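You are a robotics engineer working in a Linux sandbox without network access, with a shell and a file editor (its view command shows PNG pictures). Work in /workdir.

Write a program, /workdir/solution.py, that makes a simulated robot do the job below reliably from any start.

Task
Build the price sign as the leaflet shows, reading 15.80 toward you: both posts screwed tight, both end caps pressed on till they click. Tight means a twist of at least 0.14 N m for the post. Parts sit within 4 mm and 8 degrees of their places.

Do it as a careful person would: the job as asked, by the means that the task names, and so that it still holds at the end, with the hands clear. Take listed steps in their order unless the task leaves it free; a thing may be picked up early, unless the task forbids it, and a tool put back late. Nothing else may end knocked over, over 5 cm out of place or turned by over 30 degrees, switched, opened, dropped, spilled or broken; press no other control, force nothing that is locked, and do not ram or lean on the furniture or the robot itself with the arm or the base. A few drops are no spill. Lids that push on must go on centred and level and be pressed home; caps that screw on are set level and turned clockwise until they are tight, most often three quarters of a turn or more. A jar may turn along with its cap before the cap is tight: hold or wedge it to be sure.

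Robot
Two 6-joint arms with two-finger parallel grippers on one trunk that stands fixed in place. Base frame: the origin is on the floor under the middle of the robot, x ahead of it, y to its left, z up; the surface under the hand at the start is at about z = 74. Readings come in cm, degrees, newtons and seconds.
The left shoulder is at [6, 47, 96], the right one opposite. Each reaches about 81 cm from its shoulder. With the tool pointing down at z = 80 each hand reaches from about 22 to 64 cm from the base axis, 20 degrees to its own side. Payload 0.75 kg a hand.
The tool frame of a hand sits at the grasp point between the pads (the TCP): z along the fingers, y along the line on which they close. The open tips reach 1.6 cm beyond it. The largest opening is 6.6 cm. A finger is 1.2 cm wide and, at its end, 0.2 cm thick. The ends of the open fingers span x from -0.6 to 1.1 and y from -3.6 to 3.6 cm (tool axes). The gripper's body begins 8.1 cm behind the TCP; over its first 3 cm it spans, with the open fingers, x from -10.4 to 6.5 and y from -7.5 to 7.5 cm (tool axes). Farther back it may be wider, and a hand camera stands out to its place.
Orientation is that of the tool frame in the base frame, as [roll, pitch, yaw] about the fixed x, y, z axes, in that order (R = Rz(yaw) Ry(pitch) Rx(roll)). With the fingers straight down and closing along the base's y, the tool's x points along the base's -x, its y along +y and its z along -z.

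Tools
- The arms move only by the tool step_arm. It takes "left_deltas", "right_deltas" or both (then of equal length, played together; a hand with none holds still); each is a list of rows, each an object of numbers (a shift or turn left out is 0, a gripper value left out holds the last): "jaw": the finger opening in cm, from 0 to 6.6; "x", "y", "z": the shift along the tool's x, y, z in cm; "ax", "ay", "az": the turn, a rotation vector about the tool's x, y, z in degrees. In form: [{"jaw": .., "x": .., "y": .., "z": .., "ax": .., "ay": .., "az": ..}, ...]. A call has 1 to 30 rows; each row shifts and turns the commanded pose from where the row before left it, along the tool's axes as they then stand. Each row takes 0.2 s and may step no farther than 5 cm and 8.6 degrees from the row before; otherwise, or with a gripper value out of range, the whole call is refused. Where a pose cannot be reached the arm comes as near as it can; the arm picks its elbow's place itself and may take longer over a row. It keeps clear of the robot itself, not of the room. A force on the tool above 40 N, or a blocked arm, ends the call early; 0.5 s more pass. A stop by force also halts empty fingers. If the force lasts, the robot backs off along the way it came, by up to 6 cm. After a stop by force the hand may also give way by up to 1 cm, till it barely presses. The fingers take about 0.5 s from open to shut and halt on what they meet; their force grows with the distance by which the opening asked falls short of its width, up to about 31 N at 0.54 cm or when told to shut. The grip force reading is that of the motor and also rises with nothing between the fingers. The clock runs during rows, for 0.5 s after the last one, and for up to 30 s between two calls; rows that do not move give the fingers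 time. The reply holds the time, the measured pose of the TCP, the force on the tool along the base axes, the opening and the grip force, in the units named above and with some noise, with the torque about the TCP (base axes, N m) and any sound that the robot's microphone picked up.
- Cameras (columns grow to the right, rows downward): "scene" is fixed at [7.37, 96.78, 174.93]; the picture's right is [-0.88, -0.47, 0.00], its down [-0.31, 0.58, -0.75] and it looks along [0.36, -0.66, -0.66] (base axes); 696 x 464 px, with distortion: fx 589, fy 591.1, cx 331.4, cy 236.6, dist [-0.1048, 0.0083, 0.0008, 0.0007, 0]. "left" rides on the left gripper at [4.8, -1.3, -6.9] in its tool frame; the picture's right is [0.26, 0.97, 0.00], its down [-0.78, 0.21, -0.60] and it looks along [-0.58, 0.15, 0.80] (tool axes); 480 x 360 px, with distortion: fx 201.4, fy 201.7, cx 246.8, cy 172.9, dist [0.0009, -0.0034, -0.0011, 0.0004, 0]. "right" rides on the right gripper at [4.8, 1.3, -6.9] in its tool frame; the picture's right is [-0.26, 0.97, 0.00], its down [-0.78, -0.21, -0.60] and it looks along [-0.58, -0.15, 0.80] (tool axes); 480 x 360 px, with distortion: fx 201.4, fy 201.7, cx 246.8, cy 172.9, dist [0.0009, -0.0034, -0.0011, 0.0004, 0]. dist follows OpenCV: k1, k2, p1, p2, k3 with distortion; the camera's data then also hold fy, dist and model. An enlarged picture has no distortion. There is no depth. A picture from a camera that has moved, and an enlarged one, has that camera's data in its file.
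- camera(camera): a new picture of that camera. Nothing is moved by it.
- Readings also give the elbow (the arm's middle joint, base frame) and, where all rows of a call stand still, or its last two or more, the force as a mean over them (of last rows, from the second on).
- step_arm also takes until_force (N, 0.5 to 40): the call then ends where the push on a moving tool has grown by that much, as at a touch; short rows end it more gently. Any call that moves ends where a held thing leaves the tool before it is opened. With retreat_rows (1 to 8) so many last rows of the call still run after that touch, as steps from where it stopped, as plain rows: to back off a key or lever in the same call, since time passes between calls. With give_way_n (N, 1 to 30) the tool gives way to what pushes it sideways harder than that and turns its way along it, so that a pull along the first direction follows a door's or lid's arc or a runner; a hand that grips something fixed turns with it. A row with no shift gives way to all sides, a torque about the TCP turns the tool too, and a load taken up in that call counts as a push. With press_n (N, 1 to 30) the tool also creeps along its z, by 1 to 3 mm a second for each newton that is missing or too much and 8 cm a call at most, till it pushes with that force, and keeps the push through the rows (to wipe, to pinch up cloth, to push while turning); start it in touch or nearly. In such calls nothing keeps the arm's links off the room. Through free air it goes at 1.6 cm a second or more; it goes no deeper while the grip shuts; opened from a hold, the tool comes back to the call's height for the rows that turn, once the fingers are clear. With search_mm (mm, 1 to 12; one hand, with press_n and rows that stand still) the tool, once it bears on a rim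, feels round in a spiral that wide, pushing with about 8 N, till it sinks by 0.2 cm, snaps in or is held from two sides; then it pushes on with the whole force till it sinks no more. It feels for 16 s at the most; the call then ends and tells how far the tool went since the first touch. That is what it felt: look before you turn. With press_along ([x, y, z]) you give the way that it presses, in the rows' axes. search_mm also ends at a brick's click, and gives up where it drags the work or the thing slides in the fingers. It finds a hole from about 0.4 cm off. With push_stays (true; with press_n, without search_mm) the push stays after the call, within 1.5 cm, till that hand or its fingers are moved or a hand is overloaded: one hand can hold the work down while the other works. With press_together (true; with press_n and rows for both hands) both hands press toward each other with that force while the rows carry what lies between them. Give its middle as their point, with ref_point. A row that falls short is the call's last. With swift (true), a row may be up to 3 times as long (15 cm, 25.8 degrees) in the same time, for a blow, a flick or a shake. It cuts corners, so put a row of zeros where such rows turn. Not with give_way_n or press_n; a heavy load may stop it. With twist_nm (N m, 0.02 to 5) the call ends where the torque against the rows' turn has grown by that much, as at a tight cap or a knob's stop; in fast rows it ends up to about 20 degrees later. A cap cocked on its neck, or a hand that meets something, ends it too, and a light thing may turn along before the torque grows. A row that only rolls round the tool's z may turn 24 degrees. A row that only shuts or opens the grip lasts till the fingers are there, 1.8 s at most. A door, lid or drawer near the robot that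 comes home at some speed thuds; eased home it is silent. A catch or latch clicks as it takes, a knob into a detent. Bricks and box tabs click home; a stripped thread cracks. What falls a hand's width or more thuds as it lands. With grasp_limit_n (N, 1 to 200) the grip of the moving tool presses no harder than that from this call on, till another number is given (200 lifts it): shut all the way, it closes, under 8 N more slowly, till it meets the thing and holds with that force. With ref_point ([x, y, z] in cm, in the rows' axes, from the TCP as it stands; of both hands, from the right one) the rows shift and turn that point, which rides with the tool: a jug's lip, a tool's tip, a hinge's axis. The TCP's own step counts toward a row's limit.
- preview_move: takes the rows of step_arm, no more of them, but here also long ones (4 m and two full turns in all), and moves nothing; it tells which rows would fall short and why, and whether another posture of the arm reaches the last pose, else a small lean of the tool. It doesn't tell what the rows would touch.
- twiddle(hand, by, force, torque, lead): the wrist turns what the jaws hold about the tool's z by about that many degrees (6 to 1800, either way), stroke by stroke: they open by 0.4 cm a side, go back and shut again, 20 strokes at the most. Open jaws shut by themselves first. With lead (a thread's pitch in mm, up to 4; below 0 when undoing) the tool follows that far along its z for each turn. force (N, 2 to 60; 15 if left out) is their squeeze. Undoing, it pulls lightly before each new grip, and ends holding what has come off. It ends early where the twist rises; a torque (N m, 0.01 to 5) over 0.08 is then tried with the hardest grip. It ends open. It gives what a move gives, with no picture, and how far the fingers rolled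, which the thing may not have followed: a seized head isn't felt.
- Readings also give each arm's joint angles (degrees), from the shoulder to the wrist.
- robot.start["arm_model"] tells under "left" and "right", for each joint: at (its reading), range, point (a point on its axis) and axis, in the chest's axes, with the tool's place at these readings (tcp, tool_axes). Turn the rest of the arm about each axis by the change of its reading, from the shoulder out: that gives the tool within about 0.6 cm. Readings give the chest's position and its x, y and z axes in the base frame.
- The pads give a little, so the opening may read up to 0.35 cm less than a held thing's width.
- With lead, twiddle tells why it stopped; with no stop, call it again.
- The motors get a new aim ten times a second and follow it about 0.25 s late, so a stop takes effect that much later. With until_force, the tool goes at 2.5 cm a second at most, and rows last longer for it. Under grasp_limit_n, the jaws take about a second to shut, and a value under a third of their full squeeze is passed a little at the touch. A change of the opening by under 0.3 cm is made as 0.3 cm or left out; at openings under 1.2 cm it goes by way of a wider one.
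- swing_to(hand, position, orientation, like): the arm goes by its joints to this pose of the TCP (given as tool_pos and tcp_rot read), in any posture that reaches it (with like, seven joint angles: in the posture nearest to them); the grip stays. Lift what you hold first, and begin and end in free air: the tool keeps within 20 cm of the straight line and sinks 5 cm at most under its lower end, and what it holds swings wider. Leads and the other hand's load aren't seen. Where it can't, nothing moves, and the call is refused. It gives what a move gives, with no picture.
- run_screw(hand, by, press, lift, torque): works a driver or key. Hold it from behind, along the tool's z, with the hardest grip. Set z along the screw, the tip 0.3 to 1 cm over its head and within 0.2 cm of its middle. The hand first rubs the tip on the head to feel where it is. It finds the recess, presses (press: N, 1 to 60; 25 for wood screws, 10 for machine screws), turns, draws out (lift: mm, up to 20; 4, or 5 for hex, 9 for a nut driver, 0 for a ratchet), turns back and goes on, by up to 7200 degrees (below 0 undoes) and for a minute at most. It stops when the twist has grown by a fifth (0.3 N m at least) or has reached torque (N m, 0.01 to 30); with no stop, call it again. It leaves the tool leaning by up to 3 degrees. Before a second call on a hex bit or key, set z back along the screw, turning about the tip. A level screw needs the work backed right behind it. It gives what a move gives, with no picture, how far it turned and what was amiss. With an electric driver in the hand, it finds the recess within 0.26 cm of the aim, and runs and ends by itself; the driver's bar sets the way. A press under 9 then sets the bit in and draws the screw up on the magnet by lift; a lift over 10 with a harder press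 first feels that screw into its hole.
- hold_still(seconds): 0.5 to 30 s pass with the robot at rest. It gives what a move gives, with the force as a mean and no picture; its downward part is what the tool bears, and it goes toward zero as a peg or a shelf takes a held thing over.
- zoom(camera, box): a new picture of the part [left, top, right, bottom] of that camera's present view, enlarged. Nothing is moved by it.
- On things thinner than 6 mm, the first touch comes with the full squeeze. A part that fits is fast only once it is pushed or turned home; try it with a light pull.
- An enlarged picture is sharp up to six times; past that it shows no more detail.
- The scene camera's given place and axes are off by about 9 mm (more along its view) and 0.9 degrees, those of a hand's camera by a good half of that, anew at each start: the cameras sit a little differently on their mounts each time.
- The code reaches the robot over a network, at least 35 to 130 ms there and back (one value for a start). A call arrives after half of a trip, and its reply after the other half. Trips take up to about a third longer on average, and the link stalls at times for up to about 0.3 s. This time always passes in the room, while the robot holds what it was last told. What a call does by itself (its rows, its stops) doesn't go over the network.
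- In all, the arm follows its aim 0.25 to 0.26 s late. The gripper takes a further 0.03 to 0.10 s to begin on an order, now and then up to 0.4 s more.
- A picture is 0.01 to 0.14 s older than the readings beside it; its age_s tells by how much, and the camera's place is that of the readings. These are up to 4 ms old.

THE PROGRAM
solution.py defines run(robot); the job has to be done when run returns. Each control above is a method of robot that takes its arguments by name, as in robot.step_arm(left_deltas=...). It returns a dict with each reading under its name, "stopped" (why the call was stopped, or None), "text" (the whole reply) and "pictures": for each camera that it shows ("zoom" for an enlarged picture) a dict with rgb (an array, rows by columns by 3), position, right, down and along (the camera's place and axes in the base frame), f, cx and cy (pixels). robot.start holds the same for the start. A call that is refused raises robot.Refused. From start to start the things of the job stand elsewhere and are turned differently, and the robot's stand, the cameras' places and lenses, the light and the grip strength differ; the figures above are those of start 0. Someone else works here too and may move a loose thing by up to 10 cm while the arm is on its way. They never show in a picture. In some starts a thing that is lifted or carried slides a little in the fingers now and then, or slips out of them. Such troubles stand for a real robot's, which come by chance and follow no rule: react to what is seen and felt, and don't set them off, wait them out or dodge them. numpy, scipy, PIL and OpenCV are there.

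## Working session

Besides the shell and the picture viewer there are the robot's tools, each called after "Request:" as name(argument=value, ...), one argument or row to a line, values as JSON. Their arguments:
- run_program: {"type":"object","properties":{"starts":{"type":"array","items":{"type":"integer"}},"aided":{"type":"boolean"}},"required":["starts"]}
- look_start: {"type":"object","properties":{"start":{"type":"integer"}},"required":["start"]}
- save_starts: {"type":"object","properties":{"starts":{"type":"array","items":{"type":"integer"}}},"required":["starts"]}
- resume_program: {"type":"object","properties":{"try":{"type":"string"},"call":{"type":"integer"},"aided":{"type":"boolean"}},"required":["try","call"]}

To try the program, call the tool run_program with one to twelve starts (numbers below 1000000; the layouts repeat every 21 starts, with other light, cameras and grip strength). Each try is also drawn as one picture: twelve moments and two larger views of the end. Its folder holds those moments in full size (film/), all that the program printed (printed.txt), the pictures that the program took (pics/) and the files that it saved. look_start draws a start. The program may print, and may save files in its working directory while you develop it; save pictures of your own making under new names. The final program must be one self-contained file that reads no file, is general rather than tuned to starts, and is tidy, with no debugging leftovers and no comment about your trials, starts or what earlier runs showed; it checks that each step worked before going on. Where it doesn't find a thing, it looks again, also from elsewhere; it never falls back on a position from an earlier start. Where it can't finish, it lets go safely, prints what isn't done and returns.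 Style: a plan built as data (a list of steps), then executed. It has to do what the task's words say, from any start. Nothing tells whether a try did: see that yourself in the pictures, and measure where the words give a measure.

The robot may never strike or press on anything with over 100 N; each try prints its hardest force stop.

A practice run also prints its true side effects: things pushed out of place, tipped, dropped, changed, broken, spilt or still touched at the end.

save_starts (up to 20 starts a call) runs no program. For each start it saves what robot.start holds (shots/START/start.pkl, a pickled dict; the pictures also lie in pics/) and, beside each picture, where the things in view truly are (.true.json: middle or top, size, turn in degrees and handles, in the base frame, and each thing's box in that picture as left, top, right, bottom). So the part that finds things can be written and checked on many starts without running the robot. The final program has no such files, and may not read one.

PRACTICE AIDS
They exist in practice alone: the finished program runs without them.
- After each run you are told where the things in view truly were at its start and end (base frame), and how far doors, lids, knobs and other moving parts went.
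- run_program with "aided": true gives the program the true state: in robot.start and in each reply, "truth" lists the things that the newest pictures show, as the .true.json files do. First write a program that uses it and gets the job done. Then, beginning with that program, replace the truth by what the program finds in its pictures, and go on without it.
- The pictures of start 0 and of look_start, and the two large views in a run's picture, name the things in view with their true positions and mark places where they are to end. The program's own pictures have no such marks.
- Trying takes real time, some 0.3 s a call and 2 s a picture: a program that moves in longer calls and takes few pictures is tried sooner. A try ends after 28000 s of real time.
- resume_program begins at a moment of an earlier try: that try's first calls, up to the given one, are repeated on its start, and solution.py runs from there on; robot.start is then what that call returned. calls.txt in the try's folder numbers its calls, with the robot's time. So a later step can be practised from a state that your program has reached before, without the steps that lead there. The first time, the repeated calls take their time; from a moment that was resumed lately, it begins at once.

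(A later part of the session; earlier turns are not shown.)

```bash
cd /workdir; cat src/f_arm.py src/g_cell.py
```

```text
from e_vision import *
# ---------------------------------------------------------------- moving an arm

PLAY = slack(0.08, 0.25)


def camera_pose(picture):
    axes = np.c_[picture['right'], picture['down'], picture['along']]
    return pose(picture['position'], Rotation.from_matrix(axes).as_matrix())


class Arm:
    """One arm: its nodes in the belief, its readings and its motion."""

    def __init__(self, robot, belief, side):
        self.robot, self.belief, self.side, self.chain = robot, belief, side, Chain(side)
        self.mount = belief.add(Node('shoulder', pose(self.chain.shoulder)), slack(0.3, 0.25))
        self.linkage = belief.add(Linkage(self.chain, self.mount), [1.3] * 6 + [0, 0.06, 0.1, 0, 0.3, 0])
        self.tool = belief.add(Node('tool', shape=PALM, parent=self.linkage), PLAY)
        self.fingers = [Node('finger', shape=finger_shape(s, FINGER), parent=self.tool) for s in (-1, 1)]
        self.tips = [Node('tip', shape=finger_shape(s, FINGER[-2:]), parent=self.tool) for s in (-1, 1)]
        self.limbs = [Node('limb', shape=LIMB), Node('limb', shape=LIMB), Node('pedestal', self.mount.T, PEDESTAL)]
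        self.bodies = [self.tool, *self.fingers, *self.limbs]
        self.held = self.measured = None
        self.margin = 5.0  # how far the hand may be from where it is believed to be
        self.read(robot.start)
        self.aim = self.q
        mounting = inv(self.measured) @ camera_pose(robot.start['pictures'][side])
        self.camera = belief.add(Node(side, mounting, parent=self.tool), slack(0.5, 0.5))

    def read(self, reply):
        R = Rotation.from_euler('xyz', reply[self.side + '_tcp_rot'], degrees=True).as_matrix()
        T = pose(reply[self.side + '_tool_pos'], R)
        if self.measured is not None:
            distance, turned = apart(self.measured, T)
            kept = np.exp(-distance / 25 - turned / 60)
            self.tool.T = untwist(kept * twist(self.tool.T))
            self.belief.fade(self.tool, kept)
            self.belief.loosen(self.tool, PLAY * np.sqrt(1 - kept ** 2))
        rounded, exact = np.delete(reply[self.side + '_joint angles'], 2), self.chain.solve(T)
        self.measured, self.q = T, exact if np.abs(exact - rounded).max() < 1 else rounded
        self.jaw, self.force = reply[self.side + '_gripper_width'], np.array(reply[self.side + '_ft_force'])
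        self.linkage.read(self.q)
        for s, finger, tip in zip((-1, 1), self.fingers, self.tips):
            finger.T = tip.T = pose(s * self.jaw / 2 * Y)
        upper, fore = self.frames(self.q)[:2]
        self.limbs[0].T, self.limbs[1].T = upper @ aligning(Z, UPPER_ARM), fore

    def frames(self, q):
        """Where the upper arm, the forearm and the tool truly are at these readings."""
        upper, fore, _, tool = self.chain.frames(q + self.linkage.error_at(q))
        mount = self.mount.T @ pose(-self.chain.shoulder)
        return mount @ upper, mount @ fore, mount @ tool @ self.tool.T

    def solve(self, T):
        """The readings at which the tool truly has this pose."""
        q = self.chain.solve(pose(self.chain.shoulder) @ inv(self.mount.T) @ T @ inv(self.tool.T))
        return q - self.linkage.error_at(q)

    def lags(self, q):
        """By how much the command has to lead a joint against gravity and friction: going down, and going up."""
        loads = self.chain.loads(q)
        sag = -(loads + (0, 3.5, 0, 0, 0, 0)) * (0, 0.11, 0.09, 0, 0.1, 0)
        friction = (0.14, 0.19, 0.2, 0.13, 0.18, 0.15) + np.abs(loads) * (0, 0.105, 0.055, 0, 0, 0)
        return np.array([sag - friction, sag + friction])

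    def rows(self, aims):
        rows, A = [], self.chain.tool(self.aim)
        for B in self.chain.tool(np.array(aims)):
            distance, turned = apart(A, B)
            count = int(max(distance / 4.8, turned / 8.4)) + 1
            for C in between(A, B, np.arange(1, count + 1) / count):
                v = twist(inv(A) @ C)
                rows.append(dict(zip(('x', 'y', 'z', 'ax', 'ay', 'az'), map(float, np.r_[v[:3], np.degrees(v[3:])]))))
                A = C
        return rows

    def call(self, control, **arguments):
        reply = getattr(self.robot, control)(**arguments)
        self.read(reply)
        return reply

    def step(self, rows, **options):
        return self.call('step_arm', **{self.side + '_deltas': rows}, **options)

    def send(self, aims, jaw=None):
        rows = self.rows(aims)
        if jaw is not None:
            rows[0]['jaw'] = float(jaw)
        for i in range(0, len(rows), 30):
            some = rows[i:i + 30]
            forecast = self.robot.preview_move(**{self.side + '_deltas': some})['text'] if len(rows) > 8 else ''
            stopped = forecast if 'fall short' in forecast else self.step(some)['stopped']
            if stopped:
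                self.anchor()
                raise Trouble(f'the {self.side} arm was stopped: {stopped}')
        self.aim = aims[-1]

    def anchor(self):
        """Gives the arm an absolute command where it stands, so that later rows start from a known pose."""
        self.aim = self.q + self.lags(self.q).mean(0)
        T = self.chain.tool(self.aim)
        self.call('swing_to', hand=self.side, position=T[:3, 3].tolist(), like=np.insert(self.aim, 2, 0).tolist(),
                  orientation=Rotation.from_matrix(T[:3, :3]).as_euler('xyz', degrees=True).tolist())

    def aims_for(self, path):
        aims, lag = [], self.aim - self.q
        for before, q in zip([self.q, *path], path):
            down, up = self.lags(q)
            lag = np.where(q - before > 0.01, up, np.where(q - before < -0.01, down, lag))
            aims.append(q + lag)
        return aims

    def paced(self, waypoints, pace):
        """A path through joint waypoints in steps of at most pace cm, slower at both ends."""
        fine = np.vstack([np.linspace(a, b, 20, endpoint=False) for a, b in zip([self.q, *waypoints], waypoints)]
                         + [waypoints[-1]])
        T = self.chain.tool(fine)
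        D = inv(T[:-1]) @ T[1:]
        turned = np.degrees(np.arccos(np.clip((np.trace(D, axis1=1, axis2=2) - 2) / 2, -1, 1)))
        cost = np.max([np.linalg.norm(D[:, :3, 3], axis=1) / pace, turned / 6.5, np.abs(np.diff(fine, axis=0)).max(1) / 8], 0)
        clock = np.r_[0, np.cumsum(cost + 1e-9)]
        count = int(clock[-1]) + 2
        speed = np.minimum(np.minimum(np.arange(1, count + 1), np.arange(count, 0, -1)), 2.0)
        ticks = np.cumsum(speed) / speed.sum() * clock[-1]
        return np.stack([np.interp(ticks, clock, column) for column in fine.T], 1)

    def follow(self, waypoints, pace=3.5, jaw=None):
        path = self.paced(waypoints, pace)
        aims = self.aims_for(path)
        self.send(aims + aims[-1:], jaw)
        return path

    def line(self, T, start=None):
        """Joint waypoints along a straight line of the tool."""
        start = self.tool.world if start is None else start
        distance, turned = apart(start, T)
        count = int(max(distance / 1.5, turned / 6)) + 1
        return self.solve(between(start, T, np.arange(1, count + 1) / count))

    def glide(self, T, pace=1.2):
        waypoints = self.line(T)
        if joint_room(waypoints).min() < -4 or np.abs(np.diff([self.q, *waypoints], axis=0)).max() > 40:
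            raise Trouble(f'the {self.side} arm cannot go straight there')
        self.follow(waypoints, pace)

    def nudge(self, T, gain=0.85):
        """One correction toward a nearby pose, with the friction of joints that turn back partly taken up."""
        miss, (down, up) = self.solve(T) - self.q, self.lags(self.q)
        if not np.abs(miss).max() < 15:
            raise Trouble(f'the {self.side} arm cannot reach that pose')
        lag = np.clip(self.aim - self.q, down - 0.8, up + 0.8)
        middle, half = (up + down) / 2, (up - down) / 2 * (0.5, 0.75, 0.3, 0.5, 0.5, 0.5)
        dead = np.array([0.05, 0.06, 0.06, 0.12, 0.12, 0.15])
        lag = np.where(miss > dead, np.maximum(lag, middle + half), np.where(miss < -dead, np.minimum(lag, middle - half), lag))
        self.send([self.q + lag + gain * miss])

    def settle(self, T, within=0.07, height=0.15, tries=5):
        for _ in range(tries):
            miss = T[:3, 3] - self.tool.at
            if np.hypot(*miss[:2]) < within and abs(miss[2]) < height and apart(T, self.tool.world)[1] < 7 * within:
                break
            self.nudge(T)

    def grip(self, jaw, **options):
        self.step([{'jaw': float(jaw)}], **options)
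from f_arm import *
from scipy.sparse.csgraph import shortest_path
# ---------------------------------------------------------------- the workplace: looking and finding a way

ON_TABLE = np.array([1, 1, 0, 0, 0, 1])
PARK = np.array([-60.0, -45, 140, 0, 70, 0])
SIGHT = unit((0, -0.42, 1))  # a direction in which a hand's camera sees past the fingers


class TableMap:
    """A plan of the table in squares of half a cm, with the squares that have been seen to be table."""

    def __init__(self):
        self.points = np.stack(np.meshgrid(np.arange(10, 110, 0.5), np.arange(-80, 80, 0.5), TABLE, indexing='ij'), -1)[:, :, 0]
        self.known = np.zeros(self.points.shape[:2], np.uint8)

    def squares(self, P):
        return ((P[..., :2] - self.points[0, 0, :2]) * 2).round().astype(np.int32).clip(0, np.subtract(self.known.shape, 1))

    def at(self, values, P):
        return values[tuple(np.moveaxis(self.squares(P), -1, 0))]

    def note(self, view, hidden):
        uv = view.project(self.points)[0].astype(np.float32)
        c = view.sample(uv)
        self.known |= view.open_at(uv) & (c.min(2) > 0.6) & (c.min(2) > 0.8 * c.max(2))
        self.known &= cv2.remap(hidden, uv, None, cv2.INTER_NEAREST) == 0

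    def from_edge(self):
        inner = cv2.morphologyEx(self.known, cv2.MORPH_OPEN, np.ones((7, 7)))
        rim = max(cv2.findContours(inner, cv2.RETR_EXTERNAL, cv2.CHAIN_APPROX_SIMPLE)[0], key=cv2.contourArea)
        table = cv2.fillConvexPoly(np.zeros_like(inner), cv2.convexHull(rim), 1)
        return cv2.distanceTransform(np.pad(table, 1), cv2.DIST_L2, 5)[1:-1, 1:-1] / 2

    def from_outlines(self, clouds):
        """The distance of each square from the nearest of these clouds of points, seen from above."""
        free = np.ones_like(self.known)
        for cloud in clouds:
            cv2.fillConvexPoly(free, cv2.convexHull(self.squares(cloud)[:, ::-1].copy()), 0)
        return cv2.distanceTransform(free, cv2.DIST_L2, 5) / 2


class Cell:
    """The robot and the things on the table."""

    def __init__(self, robot):
        self.robot, self.belief, self.table = robot, Belief(), TableMap()
        self.things, self.missing = [], []
        self.lenses = robot.start['pictures']
        self.scene = self.belief.add(Node('scene', camera_pose(self.lenses['scene'])), slack((0.7, 0.7, 1.2), 0.9))
        self.arms = self.left, self.right = [Arm(robot, self.belief, side) for side in ('left', 'right')]
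        self.trunk = Node('trunk', shape=TRUNK)
        self.random = np.random.default_rng(0)

    def other(self, arm):
        return self.right if arm is self.left else self.left

    def bodies_of(self, *nodes):
        return [body for body in self.things if any(body.rides_on(node) for node in nodes)]

    def picture(self, camera, point=None, radius=0.0, fingers_hide=True):
        """A view from a camera: all of it, or enlarged to so many cm round a point."""
        lens = self.lenses[camera.name]
        size = np.array(lens['rgb'].shape[1::-1], float)
        middle, half = size / 2, size / 2
        if point is not None:
            p = apply(inv(camera.world), point)
            ray = p[:2] / max(p[2], 1)
            middle = lens['f'] * ray * (1 + lens['dist'][0] * (ray @ ray)) + (lens['cx'], lens['cy'])
            half = half * np.clip(radius * lens['f'] / max(p[2], 1) / half[1], 1 / 6, 1)
            middle = middle.clip(half, size - half)
        box = np.r_[middle - half, middle + half].tolist()
        shot = self.robot.zoom(camera=camera.name, box=box)['pictures']['zoom']
        view = View(shot['rgb'] / table_colour(shot['rgb']), shot['f'], (shot['cx'], shot['cy']), camera)
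        for arm in self.arms:
            own = camera is arm.camera
            for body in (arm.fingers if fingers_hide else ()) if own else arm.bodies:
                if view.shows(body):
                    view.paint(view.blind, body.shape, body.world, 0.1 if own else 0.8)
        return view

    def outlines(self, but):
        return [apply(body.world, body.shape.skin) for body in self.things if not body.rides_on(but)]

    def take_in(self, view, bodies=None):
        """Fits the things in a view; returns how well each agrees. Those that don't are left out of the fit."""
        others = [body for body in self.things if view.shows(body)]
        bodies = [body for body in others if bodies is None or body in bodies]
        before = self.belief.save()
        marks = fit(self.belief, view, bodies, others)
        if any(mark < 0.4 for mark in marks.values()):
            self.belief.restore(before)
            trusted = [body for body, mark in marks.items() if mark >= 0.4]
            if 2 * len(trusted) >= len(marks):
                marks.update(fit(self.belief, view, trusted, others))
        return marks

    def look(self, camera, point=None, radius=0.0, bodies=None):
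        return self.take_in(self.picture(camera, point, radius), bodies)

    def clearance(self, arm, q, jaw, load=None, skip=(), tips=1.0):
        """For each posture, the least gap of the arm (and of load, points in the tool's frame) to anything.

        The gaps of the fingers' ends, which have to come close, count tips times.
        """
        q = np.atleast_2d(q)
        upper, fore, tool = arm.frames(q)
        hand = hand_spheres(jaw)
        if load is not None:
            hand = np.vstack([hand, np.c_[load, np.full(len(load), 0.2)]])
        limb = np.linspace(6, 30, 7)[:, None] * Z
        P = np.concatenate([points @ T[:, :3, :3].transpose(0, 2, 1) + T[:, None, :3, 3]
                            for T, points in ((tool, hand[:, :3]), (fore, limb))], 1)
        radii = np.r_[hand[:, 3], np.full(len(limb), 4.0)]
        weights, radii = np.where(radii < 0.3, tips, 1.0), radii + arm.margin
        floor = TABLE + max((max(body.shape.high[2], 7.0) for body in self.missing), default=0.0)
        gaps = ((P[..., 2] - radii - floor) * weights).min(1)
        low, high = (P - radii[:, None]).min(1) - 3, (P + radii[:, None]).max(1) + 3
        for body in self.things + self.other(arm).bodies + [arm.limbs[2], self.trunk]:
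            if body.rides_on(arm.tool) or any(body.rides_on(node) for node in skip):
                continue
            W, shape = body.world, body.shape
            corners = apply(W, shape.box)
            near = np.flatnonzero((low < corners.max(0)).all(1) & (high > corners.min(0)).all(1))
            local = apply(inv(W), P[near])
            i, j = np.nonzero((np.abs(local - shape.middle) - (shape.high - shape.middle)).max(2) < radii + 3)
            if len(i):
                np.minimum.at(gaps, near[i], (shape.distance(local[i, j]) - radii[j]) * weights[j])
        return np.minimum(gaps, 3.0)

    def load_of(self, arm):
        if arm.held is None:
            return None
        return apply(inv(arm.tool.world) @ arm.held.world, arm.held.shape.skin)

    def route(self, arm, goal, jaw):
        """Joint waypoints to a posture that keep clear of everything."""
        load = self.load_of(arm)
        ends = np.array([arm.q, goal])
        least = np.minimum(self.clearance(arm, ends, jaw, load) - 0.25, 1.5)
        mixed = [arm.q + (goal - arm.q) * share for share in (0, 0.5, 1)]
        stops = [q + (0, -up, bend, 0, 0, 0) for q in mixed for up, bend in ((6, 0), (14, 0), (25, 10), (45, 30))]
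        stops += [mixed[k % 3] + (0, -25, 15, 0, 0, 0) + self.random.normal(size=6) * (20, 15, 20, 30, 25, 50) for k in range(40)]
        stops = np.clip(stops, LEAST, MOST)
        stops = np.vstack([ends, stops[self.clearance(arm, stops, jaw, load) > 2]])
        spans = np.linalg.norm((stops[:, None] - stops) * (1, 1, 0.8, 0.4, 0.4, 0.25), axis=2)
        lengths, checked = spans + 5, set()
        while True:
            before = shortest_path(lengths, indices=0, return_predecessors=True)[1]
            if before[1] < 0:
                raise Trouble(f'the {arm.side} arm finds no free way')
            way = [1]
            while way[0]:
                way.insert(0, before[way[0]])
            legs = [leg for leg in zip(way, way[1:]) if leg not in checked]
            if not legs:
                return stops[way[1:]]
            for a, b in legs:
                qs = np.linspace(stops[a], stops[b], int(spans[a, b] / 1.2) + 3)
                away = np.linalg.norm((qs[:, None] - ends) * (1, 1, 0.8, 0.4, 0.4, 0.25), axis=2)
                checked.add((a, b))
                if (self.clearance(arm, qs, jaw, load) < np.minimum((least + 0.15 * away).min(1), 1.5)).any():
                    lengths[a, b] = lengths[b, a] = 0

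    def go(self, arm, goal, jaw=None):
        """Takes an arm to a posture; jaw is the opening to take on the way."""
        waypoints = self.route(arm, goal, arm.jaw if jaw is None else max(arm.jaw, jaw))
        arm.follow(waypoints, 3.5 if arm.held is None else 2.5, jaw)

    def park(self, arm):
        if np.abs(arm.q - PARK).max() > 5:
            self.go(arm, PARK)

    def vantages(self, arm, point, distance):
        """Postures from which an arm's camera has a free view of a point, and how far the tool leans in each."""
        out = point - arm.chain.shoulder
        lean, side, roll = np.array(list(itertools.product(range(-10, 70, 10), (-20, 0, 20), range(0, 360, 30))), float).T
        R = turn(Z, np.degrees(np.arctan2(out[1], out[0]))) @ turn(Y, -lean) @ turn(X, side) @ turn(Z, roll) @ DOWN
        eye = R @ arm.camera.T
        sight = distance * eye[:, :3, :3] @ SIGHT
        q = arm.solve(pose(point - eye[:, :3, 3] - sight) @ R)
        good = joint_room(q) > 4
        for body in self.things:
            back = inv(body.world)
            good &= ~(np.abs(body.shape.first_hit(apply(back, point), -sight @ back[:3, :3].T) * distance - 13) < 10)
        good[good] = self.clearance(arm, q[good], OPEN) > 2
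        return q[good], np.hypot(lean, side)[good]
```

```bash
cd /workdir; cat src/h_grasps.py src/i_find.py
```

```text
from g_cell import *
import functools
from scipy.spatial import ConvexHull
# ---------------------------------------------------------------- ways to hold and move the parts

BACK_OFF, RISE, GAP = 4.0, 3.6, 1.6
Grasps = namedtuple('Grasps', 'tools openings costs')
Move = namedtuple('Move', 'cost arm tool opening grasp spin')


class Kind:
    """A kind of part: its shape, the ways to hold it and the ways it can rest on the table.

    Each hold is (closing axis, width, points to pinch, how far the tips reach past them, cost); the tool may
    come at the point from any direction across the closing axis. Grasps that a symmetry of the part turns
    into each other form a family. A part that is hard to reach may be taken askew by one of the skews, about
    its x axis: it then turns as the fingers close.
    """

    def __init__(self, shape, holds, centre, symmetry=1, ups=(Z,), skews=()):
        self.shape, self.skews, self.spins = shape, skews, turn(Z, np.arange(symmetry) * 360 / symmetry)
        rows = []
        for closing, width, points, depth, cost in holds:
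            spheres = hand_spheres(width + GAP)
            for point, sign, swing in itertools.product(points, (-1, 1), np.arange(0, 360, 7.5)):
                along = apply(turn(closing, swing), -X if closing[2] else -Z)
                T = pose(point + depth * along, np.c_[np.cross(sign * closing, along), sign * closing, along]) @ pose(-TIP)
                if (shape.distance(apply(T, spheres[:, :3])) - spheres[:, 3]).min() > 0:
                    rows.append((T, point, width, cost, np.cross(closing, point - centre)))
        self.plain, self.points, widths, costs, levers = map(np.array, zip(*rows))
        self.family = np.repeat(np.arange(len(rows)), symmetry)
        self.widths, self.costs, self.tools = widths[self.family], costs[self.family], self.skewed(0)
        self.levers = (self.spins[:, :3, :3] @ levers[:, None, :, None]).reshape(-1, 3)
        self.rests = []
        for up in ups:
            R = aligning(up, Z)
            points = apply(R, np.vstack(shape.hulls))
            self.rests.append(pose(np.r_[-apply(R, shape.middle)[:2], -points[:, 2].min()]) @ R)

    def skewed(self, degrees):
        return (self.spins @ (about(self.points, turn(X, degrees)) @ self.plain)[:, None]).reshape(-1, 4, 4)

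    def by_family(self, costs):
        return costs.reshape(*costs.shape[:-1], -1, len(self.spins)).min(-1)


def along_x(xs, z):
    return [np.array([x, 0, z]) for x in xs]


KINDS = {
    'post': Kind(POST, [(Y, 2.5, [z * Z for z in (1.6, 3.0, 4.2, 5.4, 6.8)], 0.65, 0), (Y, 2.5, [2.4 * Z, 5.8 * Z], 0.25, 2)],
                 4.1 * Z, 24, (Z, X), (15, 30, 42)),
    'cap': Kind(CAP, [(Y, 2.2, [1.1 * Z], 0.55, 0)], 1.1 * Z, 24, (Z, X, -Z)),
    'tile': Kind(TILE, [(Y, 1.0, along_x((-0.7, 0, 0.7), 5.0), 0.8, 0), (X, 3.6, [z * Z for z in (1.5, 3.1, 4.7)], 0.1, 1)],
                 3.1 * Z, 1, (Z, Y, -Y, X, -X, -Z), (6,)),
    'frame': Kind(FRAME, [(Y, 2.8, along_x((-4.5, -2.5, -0.6, 1.5, 3.5), 1.2), 0.55, 0)], (-0.6, 0, 2.4), 1, (Z, Y, -Y), (8,)),
    'rail': Kind(RAIL, [(Y, 2.8, along_x((0, 2, 4, 6), 0.9), 0.4, 0)], 0.9 * Z, 2, (Z, Y), (8, 16)),
    'card': Kind(CARD, [(Y, 0.5, along_x((-3, 0, 3, 5.5, 7.5), 6.5), 0.6, 0)], 3.75 * Z, skews=(6, 10, 14, 18)),
}


class Part(Node):
    """A thing that gets carried."""

    def __init__(self, name, kind):
        super().__init__(name, shape=kind.shape)
        self.kind = kind


@functools.lru_cache
def hand_extremes(jaw):
    spheres = hand_spheres(jaw)
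    return spheres[ConvexHull(spheres[:, :3]).vertices]


def berth(P):
    """How far a part with these points has to stay from where the hands work on the sign."""
    return 2.5 + 0.4 * (P[..., 2].max(-1) - TABLE)


def stations(T):
    """The tool's poses at a grasp, backed off from it, and lifted from it."""
    return np.stack([T, T @ pose(-BACK_OFF * Z), pose(RISE * Z) @ T])


def reach_costs(cell, kind, T, tools):
    """By arm and grasp: what it costs to hold a part at T; infinite where that is out of reach."""
    tools = T @ tools
    lean, wrists = angle(tools[:, :3, 2], -Z), tools[:, :3, 3] - HAND * tools[:, :3, 2]
    fair = lean < 80
    for width in np.unique(kind.widths):
        chosen, spheres = np.flatnonzero(fair & (kind.widths == width)), hand_extremes(width + GAP)
        fair[chosen] = (tools[chosen, 2, :3] @ spheres[:, :3].T - spheres[:, 3]).min(1) + tools[chosen, 2, 3] > TABLE
    room = np.full((2, len(tools)), -1.0)
    for a, arm in enumerate(cell.arms):
        near = fair & (np.linalg.norm(wrists - arm.chain.shoulder, axis=1) < 61)
        room[a, near] = joint_room(arm.solve(stations(tools[near]))).min(0)
    comfort = 3 / (room.clip(0) + 1.5) + (lean / 40) ** 2 + (kind.levers @ T[2, :3] / 3) ** 2 + kind.costs
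    return np.where(room > 0, comfort, np.inf)


def grasps_at(cell, part, T, among=True, crowded=True, skew=0):
    """The grasps of a part at T, with the nearness of other things in their costs if it is crowded there."""
    kind, slant = part.kind, np.radians(abs(skew))
    tools, openings = kind.skewed(skew), kind.widths / np.cos(slant) + 1.3 * np.tan(slant) + GAP
    costs = np.where(among, reach_costs(cell, kind, T, tools), np.inf)
    for (a, arm), opening, k in itertools.product(enumerate(cell.arms), np.unique(openings), range(3)):
        chosen = np.flatnonzero(np.isfinite(costs[a]) & (openings == opening))
        if len(chosen):
            skip = [part, *cell.other(arm).bodies] + ([] if crowded else cell.things)
            gaps = cell.clearance(arm, arm.solve(stations(T @ tools[chosen])[k]), opening, skip=skip, tips=4.0)
            costs[a, chosen] += np.where(gaps > 0, 0.25 / (gaps.clip(0) + 0.15), np.inf)
    return Grasps(tools, openings, costs)


def grasps_now(cell, part):
    """The grasps of a part where it is, askew only if there is no good straight one."""
    best, least = None, np.inf
    for skew in (0, *(s * size for size in part.kind.skews for s in (1, -1))):
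        if abs(skew) / max(part.kind.skews, default=1) * 3 + 4 * bool(skew) < least:
            grasps = grasps_at(cell, part, part.world, skew=skew)
            cost = grasps.costs.min() + abs(skew) / max(part.kind.skews, default=1) * 3 + 2 * bool(skew)
            if cost < least:
                best, least = grasps, cost
    if best is None:
        raise Trouble(f'the {part.name} is out of reach')
    return best


def best_move(cell, kind, start, end):
    """The cheapest way to take a part by one of the grasps start and leave it by one of the grasps end."""
    total = kind.by_family(start.costs) + kind.by_family(end.costs)
    a, family = np.unravel_index(total.argmin(), total.shape)
    first, last = (np.where(kind.family == family, grasps.costs[a], np.inf).argmin() for grasps in (start, end))
    return Move(total.min(), cell.arms[a], start.tools[first], start.openings[first], first,
                kind.tools[last] @ inv(kind.tools[first]))


def free_spots(cell, part, zone, count):
    """Poses in which a part could rest on the table; what each costs to pass through, and to stay in."""
    table, draw = cell.table, cell.random
    T = (pose(draw.uniform((24, -56, TABLE), (60, 56, TABLE), (30 * count, 3))) @ turn(Z, draw.uniform(0, 360, 30 * count))
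         @ draw.choice(part.kind.rests + part.kind.rests[:1], 30 * count))
    P = part.shape.footing @ T[:, :3, :3].transpose(0, 2, 1) + T[:, None, :3, 3]
    room, edge, aside = (table.at(distances, P).min(1) for distances in
                         (table.from_outlines(cell.outlines(part)), table.from_edge(), table.from_outlines(zone)))
    good = np.flatnonzero((room > 2.5) & (edge > 3))[:count]
    staying = np.where(aside > berth(P) + 1.5, 4 * (1 - soft(aside, 3, 10)), np.inf)
    return T[good], 3 + 8 / room[good] + 4 / edge[good] + angle(T[good, 2, :3], Z) / 60, staying[good]


def best_stop(cell, part, start, end, zone):
    """The first stop on the cheapest way over spots on the table to one of the grasps end: cost, pose and move."""
    kind = part.kind
    spots, passing, staying = free_spots(cell, part, zone, 300)
    holds = np.array([kind.by_family(reach_costs(cell, kind, T, kind.tools)) for T in spots]).reshape(len(spots), -1)
    first, last, checked = kind.by_family(start.costs).ravel(), kind.by_family(end.costs).ravel(), {}
    for _ in spots:
        rest = passing + staying + (holds + last).min(1)
        for _ in range(3):
            rest = np.minimum(rest, passing + (holds + (holds + rest[:, None]).min(0)).min(1))
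        total = rest + (holds + first).min(1)
        k = total.argmin()
        if np.isinf(total[k]):
            break
        if k in checked:
            move = best_move(cell, kind, start, checked[k])
            return total[k], spots[k], move
        checked[k] = grasps_at(cell, part, spots[k])
        holds[k] = kind.by_family(checked[k].costs).ravel()
    return np.inf, None, None
from h_grasps import *
# ---------------------------------------------------------------- finding the things

def overhead(view, level, scale):
    """An empty view straight down from a view's place, with scale pixels to the cm on a level over the table.

    Also returns where each of its pixels lies in the given view.
    """
    eye = view.camera.at
    camera = Node('overhead', pose(eye, [[0, 1, 0], [1, 0, 0], [0, 0, -1]]))
    above = View(np.zeros((100 * scale, 160 * scale, 1), np.float32), scale * (eye[2] - level), (eye[1::-1] - (-80, 10)) * scale, camera)
    pixels = np.stack(np.meshgrid(np.arange(above.w), np.arange(above.h)), -1)
    uv, z = view.project(above.on_level(pixels, level))
    return above, np.where(z[..., None] > 1, uv, -9).astype(np.float32), above.on_level(pixels, TABLE)


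def stencil(above, pieces, T, origin, size, band):
    """For each colour of the pieces at the pose T: 1 where it should show, and less than 0 in a band round them."""
    labels = np.zeros((size, size), np.uint8)
    for k, (shape, offset) in enumerate(pieces):
        labels[above.paint(np.zeros_like(labels), shape, T @ offset, origin=origin) > 0] = k + 1
    around = (cv2.dilate(labels, np.ones((2 * band + 1,) * 2)) > 0) & (labels == 0)
    colours = np.array([''] + [shape.colour for shape, _ in pieces])
    return {c: ((colours == c)[labels] - 0.5 * around).astype(np.float32) for c in set(colours[1:]) - {'white'}}


def sightings(view, hidden, on_table, pieces, rests, yaws):
    """Poses on the table in which pieces (shape, offset) cover their colours in a view, the best first."""
    cloud = np.vstack([apply(offset, shape.box) for shape, offset in pieces])
    middle, span = (cloud.min(0) + cloud.max(0)) / 2, np.linalg.norm(np.ptp(cloud, axis=0))
    level, scale = TABLE + apply(rests[0], middle)[2], int(np.clip(50 / span, 1, 5) + 0.5)
    above, uv, ground = overhead(view, level, scale)
    free = view.open_at(uv) & (cv2.remap(hidden, uv, None, cv2.INTER_NEAREST) == 0) & on_table(ground)
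    maps = {shape.colour: (2 * cv2.remap(view.colour_map(shape.colour), uv, None, cv2.INTER_LINEAR) - 1) * free for shape, _ in pieces}
    blobs = cv2.GaussianBlur(sum(m.clip(0) for c, m in maps.items() if c != 'white'), (0, 0), span * scale / 6)
    half, reach, band = int((0.6 * span + 2) * scale), int((span / 3 + 1) * scale), max(2, int(0.7 * scale))
    maps = {c: np.pad(m, half + reach) for c, m in maps.items()}
    free, found = np.pad(free.astype(np.float32), half + reach), []
    for _ in range(10):
        _, strength, _, anchor = cv2.minMaxLoc(blobs)
        if strength < 0.04:
            break
        cv2.circle(blobs, anchor, int(1.3 * reach), 0, -1)
        window = tuple(slice(a, a + 2 * (half + reach) + 1) for a in anchor[::-1])
        for rest, yaw in itertools.product(rests, yaws):
            T = turn(Z, yaw) @ rest
            T = pose((above.on_level(anchor, level) - apply(T, middle)) * (1, 1, 0) + TABLE * Z) @ T
            shown = stencil(above, pieces, T, np.subtract(anchor, half), 2 * half + 1, band)
            _, score, _, at = cv2.minMaxLoc(sum(cv2.matchTemplate(maps[c][window], s, cv2.TM_CCORR) for c, s in shown.items()))
            weights = sum(np.abs(s) for s in shown.values())
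            seen = (weights * free[window][at[1]:at[1] + 2 * half + 1, at[0]:at[0] + 2 * half + 1]).sum()
            if score > 0.3 * seen + 0.1 * weights.sum():
                found.append((score, pose(np.r_[np.subtract(at[::-1], reach) / scale, 0]) @ T))
    return [T for _, T in sorted(found, key=lambda sighting: -sighting[0])]


def try_pose(view, pieces, others, T, spread):
    """Fits pieces (shape, offset) near the pose T with all else held still; returns their mean mark and the pose."""
    belief, root = Belief(), Node('trial', T)
    belief.loosen(belief.add(root, slack()), spread, pose(apply(T, pieces[0][0].middle)))
    bodies = [Node('piece', offset, shape, root) for shape, offset in pieces]
    still = View(view.raw, view.f, view.centre, Node('camera', view.camera.world), view.blind)
    marks = fit(belief, still, bodies, bodies + others)
    counts = [np.sqrt(len(body.shape.skin)) for body in marks]
    return np.dot(list(marks.values()), counts) / (sum(counts) + 1e-9), root.T


def distinct(poses, shape, spins, count):
    """The first few of the poses that differ from one another by more than a symmetry."""
    kept, boxes = [], np.array([apply(spin, shape.box) for spin in spins])
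    for T in poses:
        gaps = [np.abs(apply(T, boxes) - apply(other, shape.box)).max((1, 2)).min() for other in kept]
        if len(kept) < count and min(gaps, default=np.inf) > 0.8 + 0.05 * shape.span:
            kept.append(T)
    return kept


LOOKOUTS = [(60, 25), (60, -25), (40, -25), (40, 25), (68, 8), (66, -35), (66, 38), (33, 0), (40, -48), (40, 48)]


class Surveyor(Cell):
    """Knows which things there are, and finds those that are missing."""

    def __init__(self, robot):
        super().__init__(robot)
        self.everything = []
        self.rack = self.enlist(Node('rack', shape=RACK))
        self.racked = [self.enlist(Part('tile', KINDS['tile']), self.rack, pose((*slot, RACK_TOP)), slack((0.03, 0.03, 0), (0.5, 0, 0.3)))
                       for slot in RACK_SLOTS]
        self.leaflet, self.stand = self.enlist(Node('leaflet', shape=LEAFLET)), self.enlist(Node('card stand', shape=STAND))
        self.card = self.enlist(Part('card', KINDS['card']), self.stand, pose(STAND_TOP * Z), slack((0.1, 0.05, 0), (1.5, 0, 0.3)))
        self.enlist(Node('flash', shape=FLASH), self.card)
        self.frame, self.rail = (self.enlist(Part(name, KINDS[name])) for name in ('frame', 'rail'))
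        self.base = self.enlist(Node('base', shape=BASE))
        self.posts, self.caps = ([self.enlist(Part(name, KINDS[name])) for _ in range(2)] for name in ('post', 'cap'))
        for stud, post in zip(STUDS, self.posts):
            self.enlist(Node('stud', shape=STUD), self.base, pose(stud))
            self.enlist(Node('spigot', shape=SPIGOT), post)

    def enlist(self, node, parent=None, T=np.eye(4), spread=None):
        """Adds a thing that is yet to be found, or one that rides on another, fixed there unless it has a spread."""
        node.T, node.parent = T, parent
        self.everything.append(node)
        if parent is None:
            self.missing.append(node)
        if parent is None or spread is not None:
            self.belief.add(node, slack() if spread is None else spread)
        return node

    def set_missing(self, node, missing):
        self.missing = [body for body in self.everything if (missing if body is node else body in self.missing)]
        self.things = [body for body in self.everything if not any(body.rides_on(other) for other in self.missing)]

    def pieces(self, node):
        return [(body.shape, inv(node.world) @ body.world) for body in self.everything if body.rides_on(node)]

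    def guesses(self, node, view):
        """Where a view suggests that a thing lies on the table."""
        shape, loose = node.shape, isinstance(node, Part)
        hidden = np.zeros_like(view.blind)
        for body in self.things:
            if view.shows(body) and not (shape is TILE and body.shape in (RACK, BASE)):
                view.paint(hidden, body.shape, body.world, 0.3)
        if view.camera is self.scene:
            self.table.note(view, cv2.dilate(hidden, np.ones((5, 5))))
        edge = self.table.from_edge()
        pieces = [piece for piece in self.pieces(node) if piece[0] not in (STUD, SPIGOT)]
        yaws = np.arange(*((0, 360) if loose else (-168, -10)), 6 if shape.span > 15 else 15)
        poses = sightings(view, hidden, lambda P: self.table.at(edge, P) > 0.5, pieces, node.kind.rests if loose else [np.eye(4)], yaws)
        return distinct(poses, shape, node.kind.spins if loose else [np.eye(4)], 20)

    def locate(self, node, view):
        """Looks for a missing thing in a view, and closely at each place where it seems to be."""
        shape, pieces, guesses = node.shape, self.pieces(node), self.guesses(node, view)
        spread = slack(2.5, 7) if node is self.leaflet else slack(0.3 + shape.span / 50, 5)
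        for _ in range(3):
            if not guesses:
                return
            middles = np.array([apply(T, shape.middle) for T in guesses])
            near = np.linalg.norm(middles - middles[0], axis=1) < shape.span / 2
            close = self.picture(view.camera, middles[0], 0.55 * shape.span + 3)
            others = [body for body in self.things if close.shows(body)]
            trials = [try_pose(close, pieces, others, T, spread * ON_TABLE) for T in np.array(guesses)[near][:8]]
            for _, T in sorted(trials, key=lambda trial: -trial[0])[:2]:
                trials.append(try_pose(close, pieces, others, T, spread * ON_TABLE))
            mark, T = max(trials, key=lambda trial: trial[0])
            log('   locate', node.name, view.camera.name, apply(T, shape.middle), heading(T).round(), np.array([t[0] for t in trials]))
            if mark > (0.4 if node is self.leaflet else 0.6):
                self.belief.pin(node, T, None, slack(3, 8) * ON_TABLE, pose(apply(T, shape.middle)))
                self.set_missing(node, False)
                fit(self.belief, close, self.bodies_of(node), others + self.bodies_of(node), search=False)
                return
            guesses = [T for T, tried in zip(guesses, near) if not tried]

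    def search(self, camera):
        """Fits the known things in a camera's view, and looks in it for the missing ones."""
        view = self.picture(camera)
        self.take_in(view)
        for node in list(self.missing):
            if node.shape.span > 12 or self.missing[0].shape.span < 12:
                self.locate(node, view)
```

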